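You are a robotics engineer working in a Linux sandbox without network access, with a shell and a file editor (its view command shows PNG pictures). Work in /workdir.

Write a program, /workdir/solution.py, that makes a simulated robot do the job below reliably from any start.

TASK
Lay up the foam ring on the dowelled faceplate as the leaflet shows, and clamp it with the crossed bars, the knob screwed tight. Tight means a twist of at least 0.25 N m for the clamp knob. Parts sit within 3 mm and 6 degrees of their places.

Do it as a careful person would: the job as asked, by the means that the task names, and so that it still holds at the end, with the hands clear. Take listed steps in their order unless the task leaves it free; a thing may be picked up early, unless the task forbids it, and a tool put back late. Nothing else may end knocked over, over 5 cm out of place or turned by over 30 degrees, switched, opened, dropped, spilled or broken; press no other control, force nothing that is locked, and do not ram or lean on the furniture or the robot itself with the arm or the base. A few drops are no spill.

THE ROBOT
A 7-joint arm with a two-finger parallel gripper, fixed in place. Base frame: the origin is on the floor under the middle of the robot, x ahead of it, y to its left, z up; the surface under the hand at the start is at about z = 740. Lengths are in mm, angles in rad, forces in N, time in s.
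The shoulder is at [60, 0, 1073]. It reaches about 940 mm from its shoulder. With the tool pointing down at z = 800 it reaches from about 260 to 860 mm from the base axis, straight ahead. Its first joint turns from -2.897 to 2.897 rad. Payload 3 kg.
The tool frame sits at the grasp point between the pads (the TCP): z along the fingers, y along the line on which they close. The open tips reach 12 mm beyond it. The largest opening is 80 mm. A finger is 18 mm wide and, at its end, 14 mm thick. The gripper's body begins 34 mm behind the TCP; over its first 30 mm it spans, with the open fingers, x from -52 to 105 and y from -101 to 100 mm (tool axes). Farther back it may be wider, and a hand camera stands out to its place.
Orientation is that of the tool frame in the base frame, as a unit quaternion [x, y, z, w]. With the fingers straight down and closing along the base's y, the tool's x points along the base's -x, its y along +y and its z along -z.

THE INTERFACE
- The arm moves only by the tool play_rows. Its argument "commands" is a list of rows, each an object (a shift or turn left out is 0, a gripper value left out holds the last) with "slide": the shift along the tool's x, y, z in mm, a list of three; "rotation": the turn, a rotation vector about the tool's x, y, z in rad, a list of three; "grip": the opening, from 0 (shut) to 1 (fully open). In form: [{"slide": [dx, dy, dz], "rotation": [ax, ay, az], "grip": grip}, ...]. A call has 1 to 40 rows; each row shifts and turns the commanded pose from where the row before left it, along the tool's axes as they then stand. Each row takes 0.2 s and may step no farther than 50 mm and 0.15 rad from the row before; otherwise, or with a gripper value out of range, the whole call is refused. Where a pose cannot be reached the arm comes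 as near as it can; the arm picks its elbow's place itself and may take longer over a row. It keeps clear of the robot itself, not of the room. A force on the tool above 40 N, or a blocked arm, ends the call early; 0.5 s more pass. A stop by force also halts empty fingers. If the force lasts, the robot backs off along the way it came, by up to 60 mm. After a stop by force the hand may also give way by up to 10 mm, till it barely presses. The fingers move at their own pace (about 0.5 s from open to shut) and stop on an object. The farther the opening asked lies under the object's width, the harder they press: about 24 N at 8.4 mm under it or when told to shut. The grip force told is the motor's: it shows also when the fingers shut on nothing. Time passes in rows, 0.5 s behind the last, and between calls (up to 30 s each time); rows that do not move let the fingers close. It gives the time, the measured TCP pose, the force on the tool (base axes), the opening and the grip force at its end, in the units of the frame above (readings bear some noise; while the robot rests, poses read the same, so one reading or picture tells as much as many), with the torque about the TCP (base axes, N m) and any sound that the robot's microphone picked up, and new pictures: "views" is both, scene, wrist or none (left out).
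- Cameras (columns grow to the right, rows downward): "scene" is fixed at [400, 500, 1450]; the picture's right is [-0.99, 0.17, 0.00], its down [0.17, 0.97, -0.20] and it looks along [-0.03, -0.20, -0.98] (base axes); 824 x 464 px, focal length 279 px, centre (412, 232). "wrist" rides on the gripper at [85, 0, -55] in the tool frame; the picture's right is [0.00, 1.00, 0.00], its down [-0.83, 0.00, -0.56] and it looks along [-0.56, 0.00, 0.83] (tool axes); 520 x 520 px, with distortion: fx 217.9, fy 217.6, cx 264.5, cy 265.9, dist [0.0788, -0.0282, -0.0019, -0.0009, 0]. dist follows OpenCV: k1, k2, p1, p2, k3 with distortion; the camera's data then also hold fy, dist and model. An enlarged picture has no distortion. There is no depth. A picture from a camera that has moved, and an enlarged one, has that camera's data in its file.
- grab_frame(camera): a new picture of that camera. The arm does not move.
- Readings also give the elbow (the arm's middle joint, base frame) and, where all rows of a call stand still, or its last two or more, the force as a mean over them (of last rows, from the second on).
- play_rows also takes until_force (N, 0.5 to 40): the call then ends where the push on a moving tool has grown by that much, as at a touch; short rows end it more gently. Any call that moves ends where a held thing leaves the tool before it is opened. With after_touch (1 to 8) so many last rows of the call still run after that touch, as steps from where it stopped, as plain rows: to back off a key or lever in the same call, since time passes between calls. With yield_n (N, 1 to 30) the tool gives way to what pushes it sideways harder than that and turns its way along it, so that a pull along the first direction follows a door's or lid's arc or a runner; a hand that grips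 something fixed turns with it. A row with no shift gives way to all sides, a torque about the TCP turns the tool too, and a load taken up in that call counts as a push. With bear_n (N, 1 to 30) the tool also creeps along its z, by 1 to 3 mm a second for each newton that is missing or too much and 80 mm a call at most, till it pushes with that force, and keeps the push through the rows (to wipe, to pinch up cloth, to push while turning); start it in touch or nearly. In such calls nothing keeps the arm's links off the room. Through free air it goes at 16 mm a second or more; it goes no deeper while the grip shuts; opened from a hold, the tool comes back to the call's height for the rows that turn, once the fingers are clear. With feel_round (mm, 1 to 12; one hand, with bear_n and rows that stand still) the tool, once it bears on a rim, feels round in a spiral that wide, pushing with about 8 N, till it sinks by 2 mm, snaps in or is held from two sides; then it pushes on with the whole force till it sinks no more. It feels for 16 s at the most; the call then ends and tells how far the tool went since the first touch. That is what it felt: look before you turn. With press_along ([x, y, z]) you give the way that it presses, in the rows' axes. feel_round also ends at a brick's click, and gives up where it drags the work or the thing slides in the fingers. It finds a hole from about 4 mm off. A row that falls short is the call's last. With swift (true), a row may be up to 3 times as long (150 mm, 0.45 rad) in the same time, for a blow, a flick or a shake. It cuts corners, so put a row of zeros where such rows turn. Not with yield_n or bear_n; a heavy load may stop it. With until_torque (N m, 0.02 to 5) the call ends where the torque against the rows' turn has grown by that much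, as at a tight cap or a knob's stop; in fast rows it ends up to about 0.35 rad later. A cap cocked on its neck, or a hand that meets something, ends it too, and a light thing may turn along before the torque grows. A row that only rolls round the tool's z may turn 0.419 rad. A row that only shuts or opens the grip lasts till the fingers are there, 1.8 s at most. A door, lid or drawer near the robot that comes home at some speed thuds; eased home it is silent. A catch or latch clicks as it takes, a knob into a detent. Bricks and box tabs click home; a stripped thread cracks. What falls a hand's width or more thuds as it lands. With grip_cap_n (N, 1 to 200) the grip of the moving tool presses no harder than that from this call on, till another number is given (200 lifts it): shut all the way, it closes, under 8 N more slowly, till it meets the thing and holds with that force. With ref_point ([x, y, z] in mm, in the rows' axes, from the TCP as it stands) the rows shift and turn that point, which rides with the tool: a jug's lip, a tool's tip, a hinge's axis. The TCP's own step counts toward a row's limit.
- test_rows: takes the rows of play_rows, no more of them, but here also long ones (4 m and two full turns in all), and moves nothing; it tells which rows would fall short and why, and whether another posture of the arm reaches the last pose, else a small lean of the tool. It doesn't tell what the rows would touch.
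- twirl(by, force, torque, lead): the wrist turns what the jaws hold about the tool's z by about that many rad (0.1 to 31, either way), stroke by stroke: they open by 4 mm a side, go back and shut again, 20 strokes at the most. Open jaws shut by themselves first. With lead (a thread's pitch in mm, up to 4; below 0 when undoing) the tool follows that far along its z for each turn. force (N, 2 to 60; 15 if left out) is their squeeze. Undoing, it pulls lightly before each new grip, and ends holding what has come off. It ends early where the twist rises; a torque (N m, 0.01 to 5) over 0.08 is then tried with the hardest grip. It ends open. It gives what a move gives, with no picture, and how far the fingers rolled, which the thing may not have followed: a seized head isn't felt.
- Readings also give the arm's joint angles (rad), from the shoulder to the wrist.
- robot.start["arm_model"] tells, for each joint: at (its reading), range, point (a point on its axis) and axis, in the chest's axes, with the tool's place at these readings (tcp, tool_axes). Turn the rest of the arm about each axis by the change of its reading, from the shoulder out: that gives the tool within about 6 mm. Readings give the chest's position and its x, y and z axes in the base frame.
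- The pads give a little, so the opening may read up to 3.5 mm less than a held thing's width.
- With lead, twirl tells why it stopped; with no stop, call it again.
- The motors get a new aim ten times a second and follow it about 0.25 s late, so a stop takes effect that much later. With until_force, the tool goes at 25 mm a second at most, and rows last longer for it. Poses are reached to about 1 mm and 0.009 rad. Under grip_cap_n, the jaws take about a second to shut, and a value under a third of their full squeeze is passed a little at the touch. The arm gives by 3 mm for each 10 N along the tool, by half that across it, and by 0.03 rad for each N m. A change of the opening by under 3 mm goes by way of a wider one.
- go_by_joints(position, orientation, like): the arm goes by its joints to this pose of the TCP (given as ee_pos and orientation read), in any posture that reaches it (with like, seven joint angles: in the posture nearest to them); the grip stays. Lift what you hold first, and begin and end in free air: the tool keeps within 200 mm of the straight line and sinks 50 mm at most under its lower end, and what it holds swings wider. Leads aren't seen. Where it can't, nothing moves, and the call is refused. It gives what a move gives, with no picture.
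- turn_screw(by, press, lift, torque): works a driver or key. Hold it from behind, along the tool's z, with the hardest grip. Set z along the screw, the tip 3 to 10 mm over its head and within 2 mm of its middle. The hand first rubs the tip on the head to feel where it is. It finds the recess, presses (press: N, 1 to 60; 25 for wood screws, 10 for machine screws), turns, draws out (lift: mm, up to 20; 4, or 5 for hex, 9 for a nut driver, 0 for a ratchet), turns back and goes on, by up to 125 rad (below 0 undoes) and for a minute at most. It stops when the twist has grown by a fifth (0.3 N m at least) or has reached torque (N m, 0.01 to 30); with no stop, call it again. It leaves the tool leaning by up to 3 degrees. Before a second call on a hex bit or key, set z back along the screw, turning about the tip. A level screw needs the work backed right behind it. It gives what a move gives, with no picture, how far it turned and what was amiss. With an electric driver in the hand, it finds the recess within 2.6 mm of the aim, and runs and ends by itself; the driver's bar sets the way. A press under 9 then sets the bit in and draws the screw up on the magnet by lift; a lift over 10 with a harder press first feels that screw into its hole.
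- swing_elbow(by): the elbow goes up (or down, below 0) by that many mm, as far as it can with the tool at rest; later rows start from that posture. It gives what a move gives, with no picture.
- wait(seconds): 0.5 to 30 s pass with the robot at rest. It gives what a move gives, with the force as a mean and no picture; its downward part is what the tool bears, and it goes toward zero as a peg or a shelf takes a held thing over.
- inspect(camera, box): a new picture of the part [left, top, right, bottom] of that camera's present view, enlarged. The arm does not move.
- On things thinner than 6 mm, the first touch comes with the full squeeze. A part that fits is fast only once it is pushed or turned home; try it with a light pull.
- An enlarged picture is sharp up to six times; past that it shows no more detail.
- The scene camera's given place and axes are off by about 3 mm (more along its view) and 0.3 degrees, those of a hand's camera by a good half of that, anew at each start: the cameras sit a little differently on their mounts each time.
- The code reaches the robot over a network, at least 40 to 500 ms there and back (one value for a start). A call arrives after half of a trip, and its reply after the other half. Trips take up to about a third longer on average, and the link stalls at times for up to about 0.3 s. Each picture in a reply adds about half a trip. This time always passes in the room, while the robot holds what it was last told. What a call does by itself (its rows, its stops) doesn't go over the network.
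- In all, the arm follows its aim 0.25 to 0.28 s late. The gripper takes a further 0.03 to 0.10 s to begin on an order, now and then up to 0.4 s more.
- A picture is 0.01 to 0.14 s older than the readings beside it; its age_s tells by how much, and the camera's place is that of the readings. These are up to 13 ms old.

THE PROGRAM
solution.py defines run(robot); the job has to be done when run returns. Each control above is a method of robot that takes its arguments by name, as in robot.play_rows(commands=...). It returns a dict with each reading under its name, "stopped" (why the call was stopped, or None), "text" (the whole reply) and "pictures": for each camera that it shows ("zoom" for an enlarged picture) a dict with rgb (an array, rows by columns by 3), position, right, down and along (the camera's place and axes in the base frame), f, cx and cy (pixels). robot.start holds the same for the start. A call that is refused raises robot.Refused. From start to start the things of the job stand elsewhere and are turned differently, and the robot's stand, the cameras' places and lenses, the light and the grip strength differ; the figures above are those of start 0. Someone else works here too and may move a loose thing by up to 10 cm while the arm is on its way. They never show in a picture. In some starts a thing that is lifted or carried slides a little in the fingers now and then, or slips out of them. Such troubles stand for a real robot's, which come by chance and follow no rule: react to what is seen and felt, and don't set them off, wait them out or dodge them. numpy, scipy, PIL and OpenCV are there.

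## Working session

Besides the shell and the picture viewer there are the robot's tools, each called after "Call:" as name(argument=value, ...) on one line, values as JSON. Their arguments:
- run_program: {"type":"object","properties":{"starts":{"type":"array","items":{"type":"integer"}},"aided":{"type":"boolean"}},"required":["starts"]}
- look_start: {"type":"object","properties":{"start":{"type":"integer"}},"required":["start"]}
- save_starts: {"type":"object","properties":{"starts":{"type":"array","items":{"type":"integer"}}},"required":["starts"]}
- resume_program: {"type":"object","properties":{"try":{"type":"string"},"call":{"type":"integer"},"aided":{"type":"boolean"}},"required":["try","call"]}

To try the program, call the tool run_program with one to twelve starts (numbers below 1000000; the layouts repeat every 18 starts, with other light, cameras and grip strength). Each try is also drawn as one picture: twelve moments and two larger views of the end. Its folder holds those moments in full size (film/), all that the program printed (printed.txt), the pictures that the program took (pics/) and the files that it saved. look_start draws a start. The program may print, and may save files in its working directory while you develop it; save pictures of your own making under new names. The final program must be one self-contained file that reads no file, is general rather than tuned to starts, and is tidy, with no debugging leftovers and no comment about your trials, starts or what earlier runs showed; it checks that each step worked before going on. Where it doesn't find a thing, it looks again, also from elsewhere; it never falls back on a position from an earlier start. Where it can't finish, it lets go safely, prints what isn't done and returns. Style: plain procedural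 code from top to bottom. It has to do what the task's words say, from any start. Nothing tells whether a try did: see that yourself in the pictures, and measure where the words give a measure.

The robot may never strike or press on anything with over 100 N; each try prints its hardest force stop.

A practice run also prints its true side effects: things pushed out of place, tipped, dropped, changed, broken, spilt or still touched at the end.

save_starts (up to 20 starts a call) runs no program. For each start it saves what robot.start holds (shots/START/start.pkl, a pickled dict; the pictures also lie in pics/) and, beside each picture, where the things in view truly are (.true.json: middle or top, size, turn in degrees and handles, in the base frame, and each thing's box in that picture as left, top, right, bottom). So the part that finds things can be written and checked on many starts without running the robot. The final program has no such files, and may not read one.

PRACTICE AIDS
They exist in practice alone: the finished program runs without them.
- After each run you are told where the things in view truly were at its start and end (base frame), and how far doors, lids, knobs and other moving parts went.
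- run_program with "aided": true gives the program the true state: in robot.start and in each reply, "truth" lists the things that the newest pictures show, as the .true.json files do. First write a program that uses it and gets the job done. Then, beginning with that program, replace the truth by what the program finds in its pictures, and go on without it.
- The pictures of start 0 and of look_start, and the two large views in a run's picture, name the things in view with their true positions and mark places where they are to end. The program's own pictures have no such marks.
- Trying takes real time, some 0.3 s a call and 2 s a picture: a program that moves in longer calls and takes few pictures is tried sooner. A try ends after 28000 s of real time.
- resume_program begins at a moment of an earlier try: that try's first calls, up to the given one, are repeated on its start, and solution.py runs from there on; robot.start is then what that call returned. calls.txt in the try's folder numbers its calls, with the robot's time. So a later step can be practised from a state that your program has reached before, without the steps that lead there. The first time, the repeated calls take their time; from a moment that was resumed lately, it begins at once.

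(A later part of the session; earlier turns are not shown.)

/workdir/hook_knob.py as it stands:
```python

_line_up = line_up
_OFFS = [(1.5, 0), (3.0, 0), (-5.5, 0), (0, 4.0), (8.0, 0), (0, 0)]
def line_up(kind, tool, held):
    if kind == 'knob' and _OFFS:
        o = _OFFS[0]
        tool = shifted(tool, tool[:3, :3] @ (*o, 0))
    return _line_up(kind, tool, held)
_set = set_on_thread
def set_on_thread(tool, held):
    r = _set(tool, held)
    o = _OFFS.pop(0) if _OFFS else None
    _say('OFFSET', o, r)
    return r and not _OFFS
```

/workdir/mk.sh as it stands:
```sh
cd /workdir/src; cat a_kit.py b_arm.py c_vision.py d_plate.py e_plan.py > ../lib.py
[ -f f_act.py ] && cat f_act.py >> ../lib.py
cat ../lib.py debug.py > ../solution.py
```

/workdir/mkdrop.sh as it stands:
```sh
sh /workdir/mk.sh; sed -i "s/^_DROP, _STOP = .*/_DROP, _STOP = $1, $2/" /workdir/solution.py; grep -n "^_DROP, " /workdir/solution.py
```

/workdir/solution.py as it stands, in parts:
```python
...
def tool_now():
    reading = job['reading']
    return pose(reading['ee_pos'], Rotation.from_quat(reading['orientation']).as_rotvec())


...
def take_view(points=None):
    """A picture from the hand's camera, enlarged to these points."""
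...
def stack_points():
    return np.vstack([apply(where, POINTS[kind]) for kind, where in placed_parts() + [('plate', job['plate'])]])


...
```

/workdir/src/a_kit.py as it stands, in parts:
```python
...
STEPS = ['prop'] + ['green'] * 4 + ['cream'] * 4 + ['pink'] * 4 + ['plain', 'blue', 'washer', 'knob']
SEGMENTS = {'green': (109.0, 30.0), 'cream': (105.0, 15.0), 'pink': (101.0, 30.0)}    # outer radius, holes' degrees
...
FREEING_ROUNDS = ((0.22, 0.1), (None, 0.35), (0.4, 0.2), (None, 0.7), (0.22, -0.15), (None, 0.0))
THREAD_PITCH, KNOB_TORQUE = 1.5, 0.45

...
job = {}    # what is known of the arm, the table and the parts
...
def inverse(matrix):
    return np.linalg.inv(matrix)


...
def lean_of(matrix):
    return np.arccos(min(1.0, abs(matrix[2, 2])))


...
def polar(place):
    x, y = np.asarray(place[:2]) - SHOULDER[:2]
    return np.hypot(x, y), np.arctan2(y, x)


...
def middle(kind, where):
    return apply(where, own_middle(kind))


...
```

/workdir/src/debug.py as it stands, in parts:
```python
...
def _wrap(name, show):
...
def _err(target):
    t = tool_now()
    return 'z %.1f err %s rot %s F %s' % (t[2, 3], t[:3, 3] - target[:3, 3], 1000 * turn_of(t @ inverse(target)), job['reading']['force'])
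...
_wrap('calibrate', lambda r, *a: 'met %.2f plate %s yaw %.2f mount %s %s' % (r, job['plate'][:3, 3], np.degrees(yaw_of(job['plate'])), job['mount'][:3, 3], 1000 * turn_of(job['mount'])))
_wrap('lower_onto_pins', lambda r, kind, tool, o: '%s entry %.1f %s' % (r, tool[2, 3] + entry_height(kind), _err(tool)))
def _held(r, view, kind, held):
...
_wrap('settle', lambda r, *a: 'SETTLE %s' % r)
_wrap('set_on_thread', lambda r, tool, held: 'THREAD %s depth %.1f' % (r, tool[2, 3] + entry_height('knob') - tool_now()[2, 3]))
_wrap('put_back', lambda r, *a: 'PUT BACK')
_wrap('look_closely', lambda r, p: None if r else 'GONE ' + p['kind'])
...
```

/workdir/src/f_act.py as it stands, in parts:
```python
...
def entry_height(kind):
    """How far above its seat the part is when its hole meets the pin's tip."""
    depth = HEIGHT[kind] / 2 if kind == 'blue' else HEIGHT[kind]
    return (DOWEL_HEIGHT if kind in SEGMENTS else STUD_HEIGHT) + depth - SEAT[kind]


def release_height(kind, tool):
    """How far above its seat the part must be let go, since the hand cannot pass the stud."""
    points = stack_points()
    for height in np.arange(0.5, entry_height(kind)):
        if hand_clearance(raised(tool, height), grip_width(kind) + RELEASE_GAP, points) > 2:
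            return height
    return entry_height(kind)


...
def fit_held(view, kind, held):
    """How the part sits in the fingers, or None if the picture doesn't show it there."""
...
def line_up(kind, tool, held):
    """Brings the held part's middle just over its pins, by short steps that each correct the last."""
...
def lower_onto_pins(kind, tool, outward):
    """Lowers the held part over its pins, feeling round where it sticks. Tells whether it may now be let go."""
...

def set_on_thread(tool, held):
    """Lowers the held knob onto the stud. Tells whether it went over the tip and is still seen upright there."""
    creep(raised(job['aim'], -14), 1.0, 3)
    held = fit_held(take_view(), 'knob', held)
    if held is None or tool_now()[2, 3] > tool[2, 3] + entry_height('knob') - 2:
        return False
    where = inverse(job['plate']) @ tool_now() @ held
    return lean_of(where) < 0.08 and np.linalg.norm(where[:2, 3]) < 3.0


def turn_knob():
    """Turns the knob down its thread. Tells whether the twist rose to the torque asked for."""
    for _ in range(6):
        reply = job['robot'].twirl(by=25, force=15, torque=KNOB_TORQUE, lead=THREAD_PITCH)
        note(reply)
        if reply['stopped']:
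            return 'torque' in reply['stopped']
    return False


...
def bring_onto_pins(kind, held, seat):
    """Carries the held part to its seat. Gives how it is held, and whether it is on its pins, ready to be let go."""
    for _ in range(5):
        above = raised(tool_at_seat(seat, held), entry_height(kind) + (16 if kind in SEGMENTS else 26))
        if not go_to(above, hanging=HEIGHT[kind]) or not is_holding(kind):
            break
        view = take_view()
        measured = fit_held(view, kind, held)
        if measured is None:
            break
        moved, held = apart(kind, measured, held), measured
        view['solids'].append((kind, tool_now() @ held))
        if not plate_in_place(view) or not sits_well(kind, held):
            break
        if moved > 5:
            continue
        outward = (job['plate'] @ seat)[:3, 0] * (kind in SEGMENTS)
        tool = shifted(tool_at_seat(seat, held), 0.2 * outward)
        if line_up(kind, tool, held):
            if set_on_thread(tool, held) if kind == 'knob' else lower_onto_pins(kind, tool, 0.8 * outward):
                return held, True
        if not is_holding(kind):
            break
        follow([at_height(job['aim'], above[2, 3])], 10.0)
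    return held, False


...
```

```bash
cd /workdir; r=$(ls -d runs/046*); cut -c1-190 $r/log.txt | grep -vE "creep True|VIEW|plate_in_place" | head -90
```

```text
 369  555.5 WAIT [245.2, -616.8, 838.5] [245.1, -616.8, 838.4] [-1.0, 0.625, -0.298, 1.841, 0.278, 0.712, -2.021] [-1.0, 0.625, -0.298, 1.841, 0.278, 0.712, -2.021]
 369  557.6 follow SHORT z 838.4 err [-2.57  0.   33.71] rot [-1.58 -8.81 -7.69] F [0.2, 0.0, 1.1] | None
 369  557.6 pick knob False lean 0.00 turn 1.85 r 645
 371  558.8   fit look_closely knob met 0.20 [-0.13 -3.59  0.  ] [ 0.   -0.    2.77] at [ 256.53 -619.46  740.69]
 371  558.8   fit look_closely knob met 0.95 [0.01 6.43 0.  ] [ 0.    0.   -1.57] at [ 248.16 -617.5   768.69]
 371  558.8   fit look_closely knob met 0.97 [ 0.43 -0.74  0.  ] [ 0.    0.   -3.91] at [ 248.14 -617.51  768.69]
 375  565.5 set_grip 0.0 -> 41.9
 376  565.5   fit first_hold knob met 0.89 [1.12 0.58 0.  ] [-0. -0. -0.] at [ 249.3  -617.01  768.69]
 376  565.5   fit fit_held knob met 0.89 [-0.07 -0.07 -0.  ] [ 0.43 -0.47 -0.  ] at [ 249.22 -617.08  768.69]
 376  565.5 first_hold misjudged [ 0.1  -0.03  0.  ]
 376  565.5 pick knob True lean 0.00 turn 1.78 r 646
 379  570.0   fit fit_held knob met 0.97 [-0.46  0.5   0.25] [-0.48  0.73 -0.01] at [ 308.68 -419.05  938.03]
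 380  572.3 creep False z 916.0 err [-0.43  0.72 -0.01] rot [-4.23  2.56  2.72] F [-0.4, -0.2, 0.1]
 383  574.5   fit fit_held knob met 0.98 [-0.08  0.03  0.05] [ 0.01  0.1  -0.01] at [ 309.76 -419.76  938.4 ]
 385  577.5 creep False z 916.4 err [-0.87 -0.1   4.44] rot [5.36 4.59 0.63] F [0.1, -0.8, -0.1]
 388  579.6   fit fit_held knob met 0.98 [-0.03  0.21  0.14] [-0.01 -0.08 -0.  ] at [ 309.99 -418.89  937.93]
 389  582.2 creep False z 916.0 err [-0.13 -0.04  0.17] rot [-4.44 -1.15 -5.38] F [-0.4, -0.4, 0.5]
 392  584.3   fit fit_held knob met 0.98 [ 0.3  -0.26  0.04] [0.05 0.02 0.  ] at [ 310.33 -420.13  938.67]
 394  587.3 creep False z 916.3 err [0.79 0.07 4.51] rot [-3.53 -1.53 -3.38] F [-0.4, 0.4, 0.2]
 397  589.5   fit fit_held knob met 0.98 [-0.37  0.24  0.  ] [-0.04  0.13  0.  ] at [ 309.84 -419.49  937.98]
 399  592.5 creep False z 916.3 err [0.39 0.21 4.52] rot [-2.39  0.58 -3.33] F [-0.8, 0.3, 0.7]
 403  601.8 creep False z 763.0 err [0.16 0.4  3.69] rot [-2.88  4.87 -0.73] F [0.8, -0.1, -0.5]
 404  602.7 set_grip 52.0 -> 52.1
 406  604.9 put_back PUT BACK
 411  611.6 find_parts FALLEN knob []
 411  611.6 update_parts missing ['knob'] n 0
 413  630.6 find_parts FALLEN knob [(array([ 248.42, -618.17,  768.69]), 0.0, 0.8)]
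 413  630.6 update_parts missing [] n 1
 415  648.1   fit look_closely knob met 0.38 [-1.19 -2.74  0.  ] [-0.   -0.    3.61] at [ 248.15 -618.5   740.69]
 415  648.1   fit look_closely knob met 0.96 [5.57 6.83 0.  ] [-0.    0.   -3.98] at [ 247.96 -618.55  768.69]
 415  648.1   fit look_closely knob met 0.96 [-0.41 -0.37  0.  ] [0.   0.   9.41] at [ 248.   -618.53  768.69]
 419  654.8 set_grip 0.0 -> 43.1
 420  654.8   fit first_hold knob met 0.94 [-0.06 -0.39  0.  ] [ 0. -0. -0.] at [ 248.25 -619.11  768.69]
 420  654.8   fit fit_held knob met 0.95 [ 0.54  0.58 -0.53] [-0.14  0.02  0.  ] at [ 248.68 -618.44  768.16]
 420  654.8 first_hold misjudged [-0.79  0.04  0.53]
 420  654.8 pick knob True lean 0.00 turn 2.22 r 646
 423  660.8   fit fit_held knob met 0.95 [ 0.15  1.36 -0.26] [ 0.17  0.   -0.01] at [ 310.42 -418.8   936.9 ]
 425  664.0 creep False z 915.3 err [-1.1   0.25  4.44] rot [-1.5  -0.79  1.55] F [0.9, 0.5, 1.3]
 428  666.1   fit fit_held knob met 0.95 [-0.37 -0.49  0.29] [-0.26  0.54 -0.  ] at [ 310.   -419.61  937.28]
 429  668.4 creep False z 915.2 err [ 0.51 -0.41  0.64] rot [ 0.19 -3.12 -7.27] F [-0.7, -0.1, 0.8]
 432  670.5   fit fit_held knob met 0.92 [-0.02  0.06 -0.14] [-0.13  0.16 -0.  ] at [ 311.74 -419.73  937.85]
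 434  673.6 creep False z 915.1 err [ 0.25 -0.47  4.41] rot [ 2.55 -0.39  1.57] F [-0.1, 0.4, 0.3]
 437  675.8   fit fit_held knob met 0.98 [0.11 0.01 0.38] [ 0.08 -0.06  0.  ] at [ 310.62 -419.65  939.03]
 438  678.2 creep False z 915.3 err [ 0.49 -0.58  0.98] rot [ 1.83 -1.97  1.58] F [0.7, 1.2, 0.4]
 441  680.4   fit fit_held knob met 0.95 [-0.21 -0.23 -0.53] [-0.04 -0.04 -0.  ] at [ 311.26 -420.39  937.71]
 442  682.7 creep False z 915.1 err [-0.37  0.18  0.26] rot [-7.17 -0.84  1.55] F [0.5, -0.3, 0.2]
 447  694.1 creep False z 762.1 err [-0.17  0.44  3.74] rot [ 3.41 -1.6   1.65] F [-0.4, -0.6, 0.6]
 448  695.0 set_grip 52.0 -> 52.0
 450  697.2 put_back PUT BACK
 455  704.5 find_parts FALLEN knob [(array([ 249.79, -616.99,  768.69]), 0.0, 0.68)]
 455  704.5 update_parts missing [] n 1
 457  726.0 update_parts missing [] n 1
 459  732.5   fit look_closely knob met 0.30 [-0.18 -2.71  0.  ] [-0.    0.   -1.57] at [ 250.37 -618.45  740.69]
 459  732.5   fit look_closely knob met 0.94 [4.75 6.24 0.  ] [ 0.    0.   -5.49] at [ 248.92 -618.22  768.69]
 459  732.5   fit look_closely knob met 0.95 [-0.66 -0.13  0.  ] [ 0.    0.   -6.94] at [ 248.97 -618.18  768.69]
 463  739.0 set_grip 0.0 -> 43.5
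 464  739.0   fit first_hold knob met 0.89 [1.05 0.83 0.  ] [-0.  0. -0.] at [ 249.94 -617.27  768.69]
 464  739.0   fit fit_held knob met 0.91 [-0.32 -0.42  0.27] [ 0.17 -0.22 -0.  ] at [ 249.58 -617.66  768.96]
 464  739.0 first_hold misjudged [ 0.52 -0.08 -0.27]
 464  739.0 pick knob True lean 0.00 turn 1.96 r 646
 467  743.8   fit fit_held knob met 0.97 [-0.13  0.73 -0.03] [-0.3   0.49 -0.01] at [ 309.61 -418.21  935.82]
 469  746.8 creep False z 914.8 err [-0.06  0.22  4.01] rot [ 1.01 -0.87 -1.89] F [0.0, 0.2, -0.4]
 472  749.0   fit fit_held knob met 0.95 [ 0.13  0.06 -0.36] [-0.1   0.01  0.  ] at [ 310.53 -420.11  937.08]
 474  752.1 creep False z 914.8 err [ 0.06 -0.35  3.65] rot [-2.08 -1.32  2.22] F [-0.3, 0.9, 0.4]
 477  754.2   fit fit_held knob met 0.98 [ 0.05 -0.15  0.13] [-0.08  0.2   0.  ] at [ 309.44 -418.43  938.31]
 479  757.2 creep False z 914.9 err [-0.65  0.62  3.89] rot [-0.34  1.95  2.25] F [-0.4, -0.5, 0.7]
 482  759.3   fit fit_held knob met 0.97 [-0.26  0.1   0.14] [-0.06 -0.06 -0.  ] at [ 311.21 -419.28  937.36]
 484  762.4 creep False z 914.9 err [ 0.46 -0.52  4.04] rot [0.24 4.01 0.25] F [-0.5, 0.1, -0.4]
 487  764.5   fit fit_held knob met 0.98 [ 0.11 -0.07  0.05] [-0.   -0.22 -0.01] at [ 309.22 -419.12  937.92]
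 489  767.5 creep False z 914.7 err [-0.41  0.53  3.88] rot [-2.75  1.65  0.1 ] F [-0.4, 0.0, 0.5]
 494  777.7 creep False z 761.6 err [-0.01 -0.08  3.26] rot [ 2.05  1.36 -0.22] F [-0.2, 0.0, -0.6]
 495  778.7 set_grip 52.0 -> 52.4
 497  780.8 put_back PUT BACK
 502  787.7 find_parts FALLEN knob [(array([ 249.24, -619.33,  768.69]), 0.0, 0.67)]
 502  787.7 update_parts missing [] n 1
 504  810.4 update_parts missing [] n 1
 506  817.0   fit look_closely knob met 0.38 [-1.37 -2.72  0.  ] [-0.    0.   -7.74] at [ 248.65 -619.78  740.69]
 506  817.0   fit look_closely knob met 0.95 [6.61 5.28 0.  ] [ 0.    0.   -3.39] at [ 248.32 -619.78  768.69]
 506  817.0   fit look_closely knob met 0.94 [-0.8  -0.39  0.  ] [0.   0.   8.67] at [ 248.35 -619.75  768.69]
 510  823.3 set_grip 0.0 -> 42.7
 511  823.3   fit first_hold knob met 0.88 [0.78 0.22 0.  ] [ 0. -0. -0.] at [ 248.88 -619.26  768.69]
 511  823.3   fit fit_held knob met 0.88 [ 0.56  0.65 -0.57] [-0.35 -0.14 -0.  ] at [ 249.32 -618.52  768.12]
 511  823.3 first_hold misjudged [-0.86  0.08  0.56]
 511  823.3 pick knob True lean 0.00 turn 2.23 r 648
 513  827.6 follow SHORT z 947.6 err [-25.26 -78.18  15.2 ] rot [-38.85   0.77 493.74] F [0.4, 0.4, -0.6] | stopped in row 11: the force on the tool passed it
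 516  835.9 creep False z 765.6 err [-0.57 -1.31  6.7 ] rot [ 2.69 -0.86  2.67] F [0.9, -0.7, 0.0]
 517  837.0 set_grip 52.0 -> 51.7
 519  839.2 put_back PUT BACK
 524  847.5 find_parts FALLEN knob [(array([ 251.92, -621.74,  768.69]), 0.0, 0.91)]
 524  847.5 update_parts missing [] n 1
```

```bash
cd /workdir; sh mkdrop.sh "[]" 99; cat hook_knob.py >> solution.py; echo "STEPS[1:13] = []" >> solution.py
```

```text
1908:_DROP, _STOP = [], 99
```

Call:
run_program(starts=[133,121])

```text
start 133: the program ran to its end; ended at 522 s after 214 calls; force stops 0; side effects: none; picture: runs/047_start133/film.png
truly, at the start (base frame, mm): green foam segment middle [326.0, 443.0, 752.0], turned 3.0 degrees; green foam segment middle [592.0, 545.0, 752.0], turned -16.0 degrees; green foam segment middle [363.0, -106.0, 752.0], turned 174.0 degrees; green foam segment middle [536.0, 78.0, 752.0], turned 173.0 degrees; cream foam segment middle [343.0, 530.0, 752.0], turned -1.0 degrees; cream foam segment middle [533.0, 694.0, 752.0], turned -10.0 degrees; cream foam segment middle [329.0, 77.0, 752.0], turned 180.0 degrees; cream foam segment middle [553.0, -12.0, 752.0], turned -177.0 degrees; pink foam segment middle [335.0, 643.0, 752.0], turned -30.0 degrees; pink foam segment middle [519.0, 440.0, 752.0], turned -7.0 degrees; pink foam segment middle [310.0, -9.0, 752.0], turned 2.0 degrees; pink foam segment middle [560.0, -134.0, 752.0], turned -160.0 degrees; centre prop middle [578.0, 233.0, 777.0], turned 5.0 degrees; plain clamp bar middle [360.0, 793.0, 750.0], turned -174.0 degrees; blue clamp bar middle [400.0, -248.0, 750.0], turned -10.0 degrees; thick washer middle [575.0, 299.0, 745.0], turned 86.0 degrees
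truly, at the end (base frame, mm): green foam segment middle [326.0, 443.0, 752.0], turned 3.0 degrees; green foam segment middle [592.0, 545.0, 752.0], turned -16.0 degrees; green foam segment middle [363.0, -106.0, 752.0], turned 174.0 degrees; green foam segment middle [536.0, 78.0, 752.0], turned 173.0 degrees; cream foam segment middle [343.0, 530.0, 752.0], turned -1.0 degrees; cream foam segment middle [533.0, 694.0, 752.0], turned -10.0 degrees; cream foam segment middle [329.0, 77.0, 752.0], turned 180.0 degrees; cream foam segment middle [553.0, -12.0, 752.0], turned -177.0 degrees; pink foam segment middle [335.0, 643.0, 752.0], turned -30.0 degrees; pink foam segment middle [519.0, 440.0, 752.0], turned -7.0 degrees; pink foam segment middle [310.0, -9.0, 752.0], turned 2.0 degrees; pink foam segment middle [560.0, -134.0, 752.0], turned -160.0 degrees; centre prop middle [420.0, 261.0, 799.0], turned -41.0 degrees; plain clamp bar middle [420.0, 260.0, 847.0], turned 90.0 degrees; blue clamp bar middle [420.0, 260.0, 847.0], turned 0.0 degrees; thick washer middle [419.0, 261.0, 862.0], turned -47.0 degrees
The ring is laid up and clamped tight.
cpu 26 views 49 placed 5

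start 121: the program ran to its end; ended at 517 s after 216 calls; force stops 0; side effects: none; picture: runs/047_start121/film.png
truly, at the start (base frame, mm): green foam segment middle [172.0, 444.0, 752.0], turned 50.0 degrees; green foam segment middle [247.0, 650.0, 752.0], turned 45.0 degrees; green foam segment middle [622.0, 73.0, 752.0], turned -113.0 degrees; green foam segment middle [574.0, 335.0, 752.0], turned -127.0 degrees; cream foam segment middle [42.0, 505.0, 752.0], turned 129.0 degrees; cream foam segment middle [101.0, 628.0, 752.0], turned 43.0 degrees; cream foam segment middle [439.0, 211.0, 752.0], turned -134.0 degrees; cream foam segment middle [681.0, 289.0, 752.0], turned -133.0 degrees; pink foam segment middle [23.0, 785.0, 752.0], turned 47.0 degrees; pink foam segment middle [310.0, 579.0, 752.0], turned 40.0 degrees; pink foam segment middle [489.0, 127.0, 752.0], turned -138.0 degrees; pink foam segment middle [780.0, 221.0, 752.0], turned 50.0 degrees; centre prop middle [336.0, 744.0, 777.0], turned 87.0 degrees; plain clamp bar middle [67.0, 696.0, 750.0], turned 45.0 degrees; blue clamp bar middle [773.0, 25.0, 750.0], turned -152.0 degrees; thick washer middle [432.0, 539.0, 745.0], turned -174.0 degrees
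truly, at the end (base frame, mm): green foam segment middle [172.0, 444.0, 752.0], turned 50.0 degrees; green foam segment middle [247.0, 650.0, 752.0], turned 45.0 degrees; green foam segment middle [622.0, 73.0, 752.0], turned -113.0 degrees; green foam segment middle [574.0, 335.0, 752.0], turned -127.0 degrees; cream foam segment middle [42.0, 505.0, 752.0], turned 129.0 degrees; cream foam segment middle [101.0, 628.0, 752.0], turned 43.0 degrees; cream foam segment middle [439.0, 211.0, 752.0], turned -134.0 degrees; cream foam segment middle [681.0, 289.0, 752.0], turned -133.0 degrees; pink foam segment middle [23.0, 785.0, 752.0], turned 47.0 degrees; pink foam segment middle [310.0, 579.0, 752.0], turned 40.0 degrees; pink foam segment middle [489.0, 127.0, 752.0], turned -138.0 degrees; pink foam segment middle [780.0, 221.0, 752.0], turned 50.0 degrees; plain clamp bar middle [360.0, 374.0, 847.0], turned 135.0 degrees; blue clamp bar middle [360.0, 374.0, 847.0], turned -135.0 degrees; thick washer middle [360.0, 375.0, 862.0], turned 51.0 degrees; clamp knob middle [361.0, 375.0, 881.0], turned -73.0 degrees
The ring is laid up and clamped tight.
cpu 24 views 49 placed 5
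```

```bash
cd /workdir; for r in runs/047*; do echo == $r; awk '/do_step washer/{f=1} f' $r/log.txt | grep -E "fit_held|THREAD|OFFSET|twirl|PUT|SHORT|HEARD|do_step|SEATED|creep False" | cut -c1-170 | head -70; done
```

```text
== runs/047_start121
 108  199.2 do_step washer True ==========
 116  213.7   fit fit_held knob met 0.92 [ 0.52  0.11 -0.08] [-0.02  1.13 -0.  ] at [550.4  499.96 767.9 ]
 119  219.7   fit fit_held knob met 0.99 [-0.05 -1.17 -0.23] [-0.03  1.19 -0.  ] at [361.52 374.78 936.86]
 123  226.8 creep False z 899.1 err [-0.08  0.5   4.82] rot [-0. -0. -0.] F [-0.8, 0.3, -1.3]
 124  226.8   fit fit_held knob met 0.95 [-0.06 -0.51  0.53] [-0.05  0.23 -0.  ] at [361.71 374.72 905.35]
 124  226.8 set_on_thread THREAD True depth 6.6
 124  226.8 OFFSET (1.5, 0) True
 127  229.9   fit fit_held knob met 0.97 [-0.24  0.01  0.05] [-0.07  0.14 -0.  ] at [360.88 375.89 938.68]
 132  236.6 creep False z 905.0 err [-0.93 -0.29 11.32] rot [ 0.  0. -0.] F [-0.1, -0.4, 0.2]
 133  236.6   fit fit_held knob met 0.94 [-0.05 -0.29  0.45] [-0.18 -0.1  -0.  ] at [361.08 372.33 911.23]
 133  236.6 set_on_thread THREAD False depth 0.6
 133  236.6 OFFSET (3.0, 0) False
 136  239.4   fit fit_held knob met 0.97 [ 0.31 -0.19  0.36] [-0.1  -0.09  0.  ] at [360.69 376.19 937.93]
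 141  246.5 creep False z 905.3 err [-0.6   0.08 11.51] rot [-1.54  1.28  0.01] F [0.0, -0.3, 0.3]
 142  246.5   fit fit_held knob met 0.97 [-0.3   0.41  0.1 ] [0.16 0.14 0.  ] at [359.05 381.13 911.53]
 142  246.5 set_on_thread THREAD False depth -0.0
 142  246.5 OFFSET (-5.5, 0) False
 145  249.3   fit fit_held knob met 0.95 [ 0.04 -0.05  0.04] [0.03 0.06 0.  ] at [360.44 374.83 936.98]
 149  255.2 creep False z 905.3 err [-0.6  -0.04 10.89] rot [ 0.  0. -0.] F [-0.6, -0.1, 0.4]
 150  255.2   fit fit_held knob met 0.95 [-0.23  0.04 -0.11] [-0.02  0.05 -0.  ] at [356.48 374.8  911.37]
 150  255.2 set_on_thread THREAD False depth -0.1
 150  255.2 OFFSET (0, 4.0) False
 153  258.1   fit fit_held knob met 0.99 [-0.35  0.59 -0.09] [ 0.11 -0.03 -0.  ] at [361.29 375.84 937.88]
 162  268.6 creep False z 905.1 err [ 0.35  0.64 11.31] rot [0. 0. 0.] F [-0.3, -0.2, 0.1]
 163  268.6   fit fit_held knob met 0.96 [ 0.24 -0.36 -0.06] [-0.13  0.11 -0.01] at [363.3  368.74 911.12]
 163  268.6 set_on_thread THREAD False depth 0.2
 163  268.6 OFFSET (8.0, 0) False
 168  281.1 creep False z 762.3 err [-0.38 -0.75  4.47] rot [ 1.17 -2.   -4.02] F [-0.5, 0.1, 0.1]
 171  284.4 put_back PUT BACK
 185  312.2   fit fit_held knob met 0.83 [ 0.65  0.14 -0.42] [0.02 0.87 0.  ] at [550.05 501.17 767.57]
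 188  318.3   fit fit_held knob met 0.92 [ 0.15 -1.03  0.07] [-0.28  1.15  0.01] at [362.18 376.6  938.63]
 196  327.5 creep False z 905.2 err [ 0.01  1.27 12.19] rot [-1.15 -1.67  2.77] F [0.3, -0.8, 0.1]
 197  327.5   fit fit_held knob met 0.94 [0.26 0.22 0.29] [ 0.22 -0.17 -0.  ] at [360.92 377.5  911.05]
 197  327.5 set_on_thread THREAD False depth 0.3
 197  327.5 OFFSET (0, 0) False
 200  330.4   fit fit_held knob met 0.94 [-0.09  0.17  0.33] [ 0.01 -0.12 -0.  ] at [361.35 375.66 937.29]
 207  339.9 creep False z 897.8 err [ 0.02 -0.43  4.35] rot [ 0.01 -0.03  2.79] F [-3.0, -1.2, 0.4]
 208  339.9   fit fit_held knob met 0.91 [ 0.45  0.2  -0.3 ] [-0.2   1.08  0.  ] at [360.7  375.81 903.39]
 208  339.9 set_on_thread THREAD True depth 7.4
 208  339.9 OFFSET None True
 209  339.9 twirl {'by': 25, 'force': 15, 'torque': 0.45, 'lead': 1.5} {'stopped': None, 'ee_pos': [360.7, 374.8, 892.6], 'force': [0.5, -0.7, 1.1], 'ft_torque': [0.0, -0
 210  405.4 twirl {'by': 25, 'force': 15, 'torque': 0.45, 'lead': 1.5} {'stopped': None, 'ee_pos': [361.2, 374.2, 889.0], 'force': [0.1, -0.1, 0.1], 'ft_torque': [0.0, -0
 211  468.9 twirl {'by': 25, 'force': 15, 'torque': 0.45, 'lead': 1.5} {'stopped': 'the twist at the wrist rose to the torque asked for', 'ee_pos': [361.0, 374.2, 887.8],
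 215  516.0 do_step knob True ==========
== runs/047_start133
 122  225.5 do_step washer True ==========
 129  235.6   fit fit_held knob met 0.88 [-0.04  1.51 -0.92] [ 0.14 -0.5   0.  ] at [586.75 172.72 767.43]
 132  240.2   fit fit_held knob met 0.91 [-0.21  0.55 -0.35] [-0.33 -0.45 -0.  ] at [418.63 260.31 937.48]
 137  246.7 creep False z 905.7 err [ 0.87 -1.2  11.23] rot [-1.56  1.26  0.01] F [0.0, 0.9, -0.5]
 138  246.7   fit fit_held knob met 0.92 [0.12 0.24 0.35] [ 0.03 -0.13 -0.02] at [421.22 258.54 910.74]
 138  246.7 set_on_thread THREAD False depth 0.5
 138  246.7 OFFSET (1.5, 0) False
 141  249.5   fit fit_held knob met 0.91 [ 0.19 -0.16  0.42] [-0.23 -0.21 -0.01] at [419.12 261.13 936.63]
 145  255.0 creep False z 905.6 err [-0.42 -0.38 11.01] rot [-0.3   2.81  0.02] F [-0.6, 0.3, 0.2]
 146  255.0   fit fit_held knob met 0.92 [-0.07  0.02 -0.18] [ 0.14  0.01 -0.01] at [420.25 257.74 910.55]
 146  255.0 set_on_thread THREAD False depth 0.2
 146  255.0 OFFSET (3.0, 0) False
 149  257.8   fit fit_held knob met 0.89 [-0.12  0.3  -0.34] [ 0.1  -0.02 -0.02] at [419.83 262.15 937.47]
 154  264.2 creep False z 905.6 err [-0.06 -0.1  10.79] rot [-1.51  1.25  4.39] F [0.2, 0.2, 0.3]
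 155  264.2   fit fit_held knob met 0.94 [0.31 0.09 0.18] [-0.1   0.18 -0.01] at [419.21 266.37 910.56]
 155  264.2 set_on_thread THREAD False depth 0.6
 155  264.2 OFFSET (-5.5, 0) False
 158  266.9   fit fit_held knob met 0.94 [-0.01  0.1   0.05] [-0.07  0.12 -0.01] at [420.49 260.71 936.53]
 162  272.4 creep False z 905.6 err [-0.16 -0.04 10.76] rot [-0.  0. -0.] F [0.2, -0.1, 0.0]
 163  272.4   fit fit_held knob met 0.92 [0.07 0.23 0.25] [ 0.09 -0.01 -0.01] at [415.89 260.24 910.69]
 163  272.4 set_on_thread THREAD False depth 0.5
 163  272.4 OFFSET (0, 4.0) False
 166  275.2   fit fit_held knob met 0.94 [ 0.11 -0.03  0.16] [ 0.06 -0.05 -0.01] at [420.79 260.89 937.29]
 171  281.7 creep False z 905.9 err [ 0.5  -0.11 11.76] rot [ 0. -0.  0.] F [0.4, -0.8, -0.2]
 172  281.7   fit fit_held knob met 0.88 [-0.36 -0.19 -0.03] [ 0.18  0.03 -0.01] at [422.12 252.87 910.85]
 172  281.7 set_on_thread THREAD False depth 0.1
 172  281.7 OFFSET (8.0, 0) False
 176  291.2 creep False z 762.5 err [0.22 1.36 4.04] rot [-4.85  5.02  3.41] F [-0.5, 0.1, 0.9]
 179  294.6 put_back PUT BACK
 193  323.9   fit fit_held knob met 0.94 [-0.43  1.35 -0.93] [ 0.52 -0.41  0.  ] at [586.55 174.38 767.42]
 196  328.3   fit fit_held knob met 0.97 [-0.22  0.63  0.17] [-0.73 -0.85  0.  ] at [419.92 262.13 938.28]
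 205  339.3 creep False z 898.4 err [0.04 0.04 4.33] rot [-1.32 -1.51 -0.  ] F [0.5, 1.0, -0.3]
 206  339.3   fit fit_held knob met 0.92 [-0.17  0.13 -0.09] [-0.88 -0.47  0.  ] at [420.05 260.81 903.51]
 206  339.3 set_on_thread THREAD True depth 7.3
 206  339.3 OFFSET (0, 0) True
 207  339.3 twirl {'by': 25, 'force': 15, 'torque': 0.45, 'lead': 1.5} {'stopped': None, 'ee_pos': [420.1, 260.0, 894.4], 'force': [-0.4, 0.2, 0.0], 'ft_torque': [0.0, -0
 208  406.6 twirl {'by': 25, 'force': 15, 'torque': 0.45, 'lead': 1.5} {'stopped': None, 'ee_pos': [419.9, 259.8, 891.5], 'force': [0.7, -0.3, 0.0], 'ft_torque': [0.02, 0
 209  471.9 twirl {'by': 25, 'force': 15, 'torque': 0.45, 'lead': 1.5} {'stopped': 'the twist at the wrist rose to the torque asked for', 'ee_pos': [420.0, 259.6, 890.4],
 213  520.9 do_step knob True ==========
```

```bash
cd /workdir; python3 - <<'EOF'
s=open('src/f_act.py').read()
a=s.index('def set_on_thread'); b=s.index('def turn_knob')
s=s[:a]+'''def stands_on_stud(held):
    """Tells whether the held knob is seen upright on the stud, so that the jaws may open."""
    held = fit_held(take_view(), 'knob', held)
    if held is None:
        return False
    where = inverse(job['plate']) @ tool_now() @ held
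    return lean_of(where) < 0.08 and np.linalg.norm(where[:2, 3]) < 3.0


'''+s[b:]
s=s.replace('''        if line_up(kind, tool, held):
            if set_on_thread(tool, held) if kind == 'knob' else lower_onto_pins(kind, tool, 0.8 * outward):
''','''        if line_up(kind, tool, held) and lower_onto_pins(kind, tool, 0.8 * outward):
            if kind != 'knob' or stands_on_stud(held):
''')
s=s.replace('''must be let go, since the hand cannot pass the stud."""
    points = stack_points()
    for height in np.arange(0.5, entry_height(kind)):''','''is let go: the hand cannot pass the stud, nor the knob the thread."""
    points = stack_points()
    for height in np.arange(THREAD_RUN if kind == 'knob' else 0.5, entry_height(kind)):''')
open('src/f_act.py','w').write(s)
s=open('src/a_kit.py').read()
s=s.replace("THREAD_PITCH, KNOB_TORQUE = 1.5, 0.45","THREAD_PITCH, THREAD_RUN, KNOB_TORQUE = 1.5, 9.5, 0.45")
open('src/a_kit.py','w').write(s)
s=open('src/debug.py').read()
a=s.index("_wrap('set_on_thread'"); b=s.index("_wrap('put_back'")
s=s[:a]+"_wrap('stands_on_stud', lambda r, held: 'STUD %s' % r)\n"+s[b:]
s=s.replace("'%s entry %.1f %s' % (r, tool[2, 3] + entry_height(kind), _err(tool))","'%s %s depth %.1f %s' % (r, kind, tool[2, 3] + entry_height(kind) - tool_now()[2, 3], _err(tool))")
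open('src/debug.py','w').write(s)
EOF
cat > hook_knob.py <<'EOF'

_stands = stands_on_stud
_n = [0]
def stands_on_stud(held):
    _n[0] += 1
    return _stands(held) and _n[0] >= 4
STEPS[1:13] = []
_look_round9 = look_round
def look_round():
    r = _look_round9()
    out = {}
    parts = [p for p in _all if p['kind'] in SEGMENTS and 380 < polar(middle(p['kind'], p['pose']))[0] < 620][:0]
    return r
_all = []
EOF
sed -i '/^_look_round9/,$d' hook_knob.py
sh mkdrop.sh "[]" 99; cat hook_knob.py >> solution.py; cat hook_knob.py
```

```text
1907:_DROP, _STOP = [], 99

_stands = stands_on_stud
_n = [0]
def stands_on_stud(held):
    _n[0] += 1
    return _stands(held) and _n[0] >= 4
STEPS[1:13] = []
```

Call:
run_program(starts=[109,114,121,123])

```text
start 109: the program ran to its end; ended at 468 s after 182 calls; force stops 0; side effects: none; picture: runs/048_start109/film.png
truly, at the start (base frame, mm): green foam segment middle [172.0, 521.0, 752.0], turned 57.0 degrees; green foam segment middle [265.0, 745.0, 752.0], turned 41.0 degrees; green foam segment middle [573.0, 154.0, 752.0], turned -138.0 degrees; green foam segment middle [581.0, 401.0, 752.0], turned -136.0 degrees; cream foam segment middle [120.0, 608.0, 752.0], turned 44.0 degrees; cream foam segment middle [148.0, 790.0, 752.0], turned -112.0 degrees; cream foam segment middle [445.0, 279.0, 752.0], turned -144.0 degrees; cream foam segment middle [684.0, 342.0, 752.0], turned 74.0 degrees; pink foam segment middle [27.0, 639.0, 752.0], turned 50.0 degrees; pink foam segment middle [323.0, 658.0, 752.0], turned 48.0 degrees; pink foam segment middle [495.0, 198.0, 752.0], turned -135.0 degrees; pink foam segment middle [797.0, 113.0, 752.0], turned 43.0 degrees; centre prop middle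 [494.0, 632.0, 777.0], turned 64.0 degrees; plain clamp bar middle [-75.0, 762.0, 750.0], turned -71.0 degrees; blue clamp bar middle [682.0, 152.0, 750.0], turned 45.0 degrees; thick washer middle [449.0, 581.0, 745.0], turned -96.0 degrees
truly, at the end (base frame, mm): green foam segment middle [172.0, 521.0, 752.0], turned 57.0 degrees; green foam segment middle [265.0, 745.0, 752.0], turned 41.0 degrees; green foam segment middle [573.0, 154.0, 752.0], turned -138.0 degrees; green foam segment middle [581.0, 401.0, 752.0], turned -136.0 degrees; cream foam segment middle [120.0, 608.0, 752.0], turned 44.0 degrees; cream foam segment middle [148.0, 790.0, 752.0], turned -112.0 degrees; cream foam segment middle [445.0, 279.0, 752.0], turned -144.0 degrees; cream foam segment middle [684.0, 342.0, 752.0], turned 74.0 degrees; pink foam segment middle [27.0, 639.0, 752.0], turned 50.0 degrees; pink foam segment middle [323.0, 658.0, 752.0], turned 48.0 degrees; pink foam segment middle [495.0, 198.0, 752.0], turned -135.0 degrees; pink foam segment middle [797.0, 113.0, 752.0], turned 43.0 degrees; centre prop middle [360.0, 444.0, 799.0], turned 154.0 degrees; plain clamp bar middle [360.0, 445.0, 847.0], turned -45.0 degrees; blue clamp bar middle [360.0, 445.0, 847.0], turned 45.0 degrees; thick washer middle [360.0, 445.0, 862.0], turned 129.0 degrees
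The ring is laid up and clamped tight.
cpu 23 views 44 placed 5

start 114: the program ran to its end; ended at 476 s after 198 calls; force stops 0; side effects: none; picture: runs/048_start114/film.png
truly, at the start (base frame, mm): green foam segment middle [525.0, 28.0, 752.0], turned -54.0 degrees; green foam segment middle [889.0, 153.0, 752.0], turned 162.0 degrees; green foam segment middle [200.0, -440.0, 752.0], turned -41.0 degrees; green foam segment middle [409.0, -384.0, 752.0], turned 133.0 degrees; cream foam segment middle [587.0, 92.0, 752.0], turned -43.0 degrees; cream foam segment middle [693.0, -22.0, 752.0], turned -138.0 degrees; cream foam segment middle [248.0, -217.0, 752.0], turned 150.0 degrees; cream foam segment middle [322.0, -424.0, 752.0], turned 143.0 degrees; pink foam segment middle [647.0, 149.0, 752.0], turned -45.0 degrees; pink foam segment middle [730.0, -131.0, 752.0], turned -150.0 degrees; pink foam segment middle [95.0, -304.0, 752.0], turned 41.0 degrees; pink foam segment middle [422.0, -581.0, 752.0], turned 54.0 degrees; centre prop middle [542.0, -306.0, 777.0], turned 137.0 degrees; plain clamp bar middle [771.0, 131.0, 750.0], turned -43.0 degrees; blue clamp bar middle [74.0, -511.0, 750.0], turned 169.0 degrees; thick washer middle [619.0, -242.0, 745.0], turned -20.0 degrees
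truly, at the end (base frame, mm): green foam segment middle [525.0, 28.0, 752.0], turned -54.0 degrees; green foam segment middle [889.0, 153.0, 752.0], turned 162.0 degrees; green foam segment middle [200.0, -440.0, 752.0], turned -41.0 degrees; green foam segment middle [409.0, -384.0, 752.0], turned 133.0 degrees; cream foam segment middle [587.0, 92.0, 752.0], turned -43.0 degrees; cream foam segment middle [693.0, -22.0, 752.0], turned -138.0 degrees; cream foam segment middle [248.0, -217.0, 752.0], turned 150.0 degrees; cream foam segment middle [322.0, -424.0, 752.0], turned 143.0 degrees; pink foam segment middle [647.0, 149.0, 752.0], turned -45.0 degrees; pink foam segment middle [730.0, -131.0, 752.0], turned -150.0 degrees; pink foam segment middle [95.0, -304.0, 752.0], turned 41.0 degrees; pink foam segment middle [422.0, -581.0, 752.0], turned 54.0 degrees; centre prop middle [444.0, -148.0, 799.0], turned -179.0 degrees; plain clamp bar middle [446.0, -148.0, 847.0], turned -135.0 degrees; blue clamp bar middle [445.0, -148.0, 847.0], turned 135.0 degrees; thick washer middle [445.0, -149.0, 862.0], turned 70.0 degrees
The ring is laid up and clamped tight.
cpu 25 views 44 placed 5

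start 121: the program ran to its end; ended at 553 s after 231 calls; force stops 0; side effects: none; picture: runs/048_start121/film.png
truly, at the start (base frame, mm): green foam segment middle [172.0, 444.0, 752.0], turned 50.0 degrees; green foam segment middle [247.0, 650.0, 752.0], turned 45.0 degrees; green foam segment middle [622.0, 73.0, 752.0], turned -113.0 degrees; green foam segment middle [574.0, 335.0, 752.0], turned -127.0 degrees; cream foam segment middle [42.0, 505.0, 752.0], turned 129.0 degrees; cream foam segment middle [101.0, 628.0, 752.0], turned 43.0 degrees; cream foam segment middle [439.0, 211.0, 752.0], turned -134.0 degrees; cream foam segment middle [681.0, 289.0, 752.0], turned -133.0 degrees; pink foam segment middle [23.0, 785.0, 752.0], turned 47.0 degrees; pink foam segment middle [310.0, 579.0, 752.0], turned 40.0 degrees; pink foam segment middle [489.0, 127.0, 752.0], turned -138.0 degrees; pink foam segment middle [780.0, 221.0, 752.0], turned 50.0 degrees; centre prop middle [336.0, 744.0, 777.0], turned 87.0 degrees; plain clamp bar middle [67.0, 696.0, 750.0], turned 45.0 degrees; blue clamp bar middle [773.0, 25.0, 750.0], turned -152.0 degrees; thick washer middle [432.0, 539.0, 745.0], turned -174.0 degrees
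truly, at the end (base frame, mm): green foam segment middle [172.0, 444.0, 752.0], turned 50.0 degrees; green foam segment middle [247.0, 650.0, 752.0], turned 45.0 degrees; green foam segment middle [622.0, 73.0, 752.0], turned -113.0 degrees; green foam segment middle [575.0, 336.0, 752.0], turned -127.0 degrees; cream foam segment middle [42.0, 505.0, 752.0], turned 129.0 degrees; cream foam segment middle [101.0, 628.0, 752.0], turned 43.0 degrees; cream foam segment middle [439.0, 211.0, 752.0], turned -134.0 degrees; cream foam segment middle [681.0, 289.0, 752.0], turned -133.0 degrees; pink foam segment middle [23.0, 785.0, 752.0], turned 47.0 degrees; pink foam segment middle [310.0, 579.0, 752.0], turned 40.0 degrees; pink foam segment middle [489.0, 127.0, 752.0], turned -138.0 degrees; pink foam segment middle [780.0, 221.0, 752.0], turned 50.0 degrees; centre prop middle [361.0, 375.0, 799.0], turned 178.0 degrees; plain clamp bar middle [361.0, 375.0, 847.0], turned 135.0 degrees; blue clamp bar middle [360.0, 375.0, 847.0], turned -135.0 degrees; thick washer middle [361.0, 374.0, 862.0], turned 51.0 degrees
The ring is laid up and clamped tight.
cpu 28 views 53 placed 5

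start 123: the program ran to its end; ended at 624 s after 258 calls; force stops 0; side effects: none; picture: runs/048_start123/film.png
truly, at the start (base frame, mm): green foam segment middle [326.0, 438.0, 752.0], turned 3.0 degrees; green foam segment middle [544.0, 527.0, 752.0], turned -4.0 degrees; green foam segment middle [377.0, -173.0, 752.0], turned 85.0 degrees; green foam segment middle [536.0, 84.0, 752.0], turned -178.0 degrees; cream foam segment middle [356.0, 539.0, 752.0], turned 4.0 degrees; cream foam segment middle [597.0, 631.0, 752.0], turned -17.0 degrees; cream foam segment middle [359.0, 79.0, 752.0], turned 169.0 degrees; cream foam segment middle [537.0, -19.0, 752.0], turned 179.0 degrees; pink foam segment middle [333.0, 631.0, 752.0], turned 3.0 degrees; pink foam segment middle [520.0, 443.0, 752.0], turned 1.0 degrees; pink foam segment middle [325.0, -22.0, 752.0], turned 175.0 degrees; pink foam segment middle [591.0, -104.0, 752.0], turned -172.0 degrees; centre prop middle [586.0, 349.0, 777.0], turned -179.0 degrees; plain clamp bar middle [393.0, 702.0, 750.0], turned -179.0 degrees; blue clamp bar middle [485.0, -257.0, 750.0], turned 67.0 degrees; thick washer middle [616.0, 291.0, 745.0], turned -129.0 degrees
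truly, at the end (base frame, mm): green foam segment middle [326.0, 438.0, 752.0], turned 3.0 degrees; green foam segment middle [544.0, 527.0, 752.0], turned -4.0 degrees; green foam segment middle [375.0, -175.0, 752.0], turned 86.0 degrees; green foam segment middle [536.0, 84.0, 752.0], turned -178.0 degrees; cream foam segment middle [356.0, 539.0, 752.0], turned 4.0 degrees; cream foam segment middle [597.0, 631.0, 752.0], turned -17.0 degrees; cream foam segment middle [359.0, 79.0, 752.0], turned 169.0 degrees; cream foam segment middle [537.0, -19.0, 752.0], turned 179.0 degrees; pink foam segment middle [333.0, 631.0, 752.0], turned 3.0 degrees; pink foam segment middle [520.0, 443.0, 752.0], turned 1.0 degrees; pink foam segment middle [325.0, -22.0, 752.0], turned 175.0 degrees; pink foam segment middle [591.0, -104.0, 752.0], turned -172.0 degrees; centre prop middle [417.0, -84.0, 757.0], turned -150.0 degrees; plain clamp bar middle [393.0, 702.0, 750.0], turned -179.0 degrees; blue clamp bar middle [485.0, -257.0, 750.0], turned 67.0 degrees; thick washer middle [616.0, 291.0, 745.0], turned -129.0 degrees
Not done: prop, plain, blue, washer, knob
cpu 100 views 68 placed 0
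```

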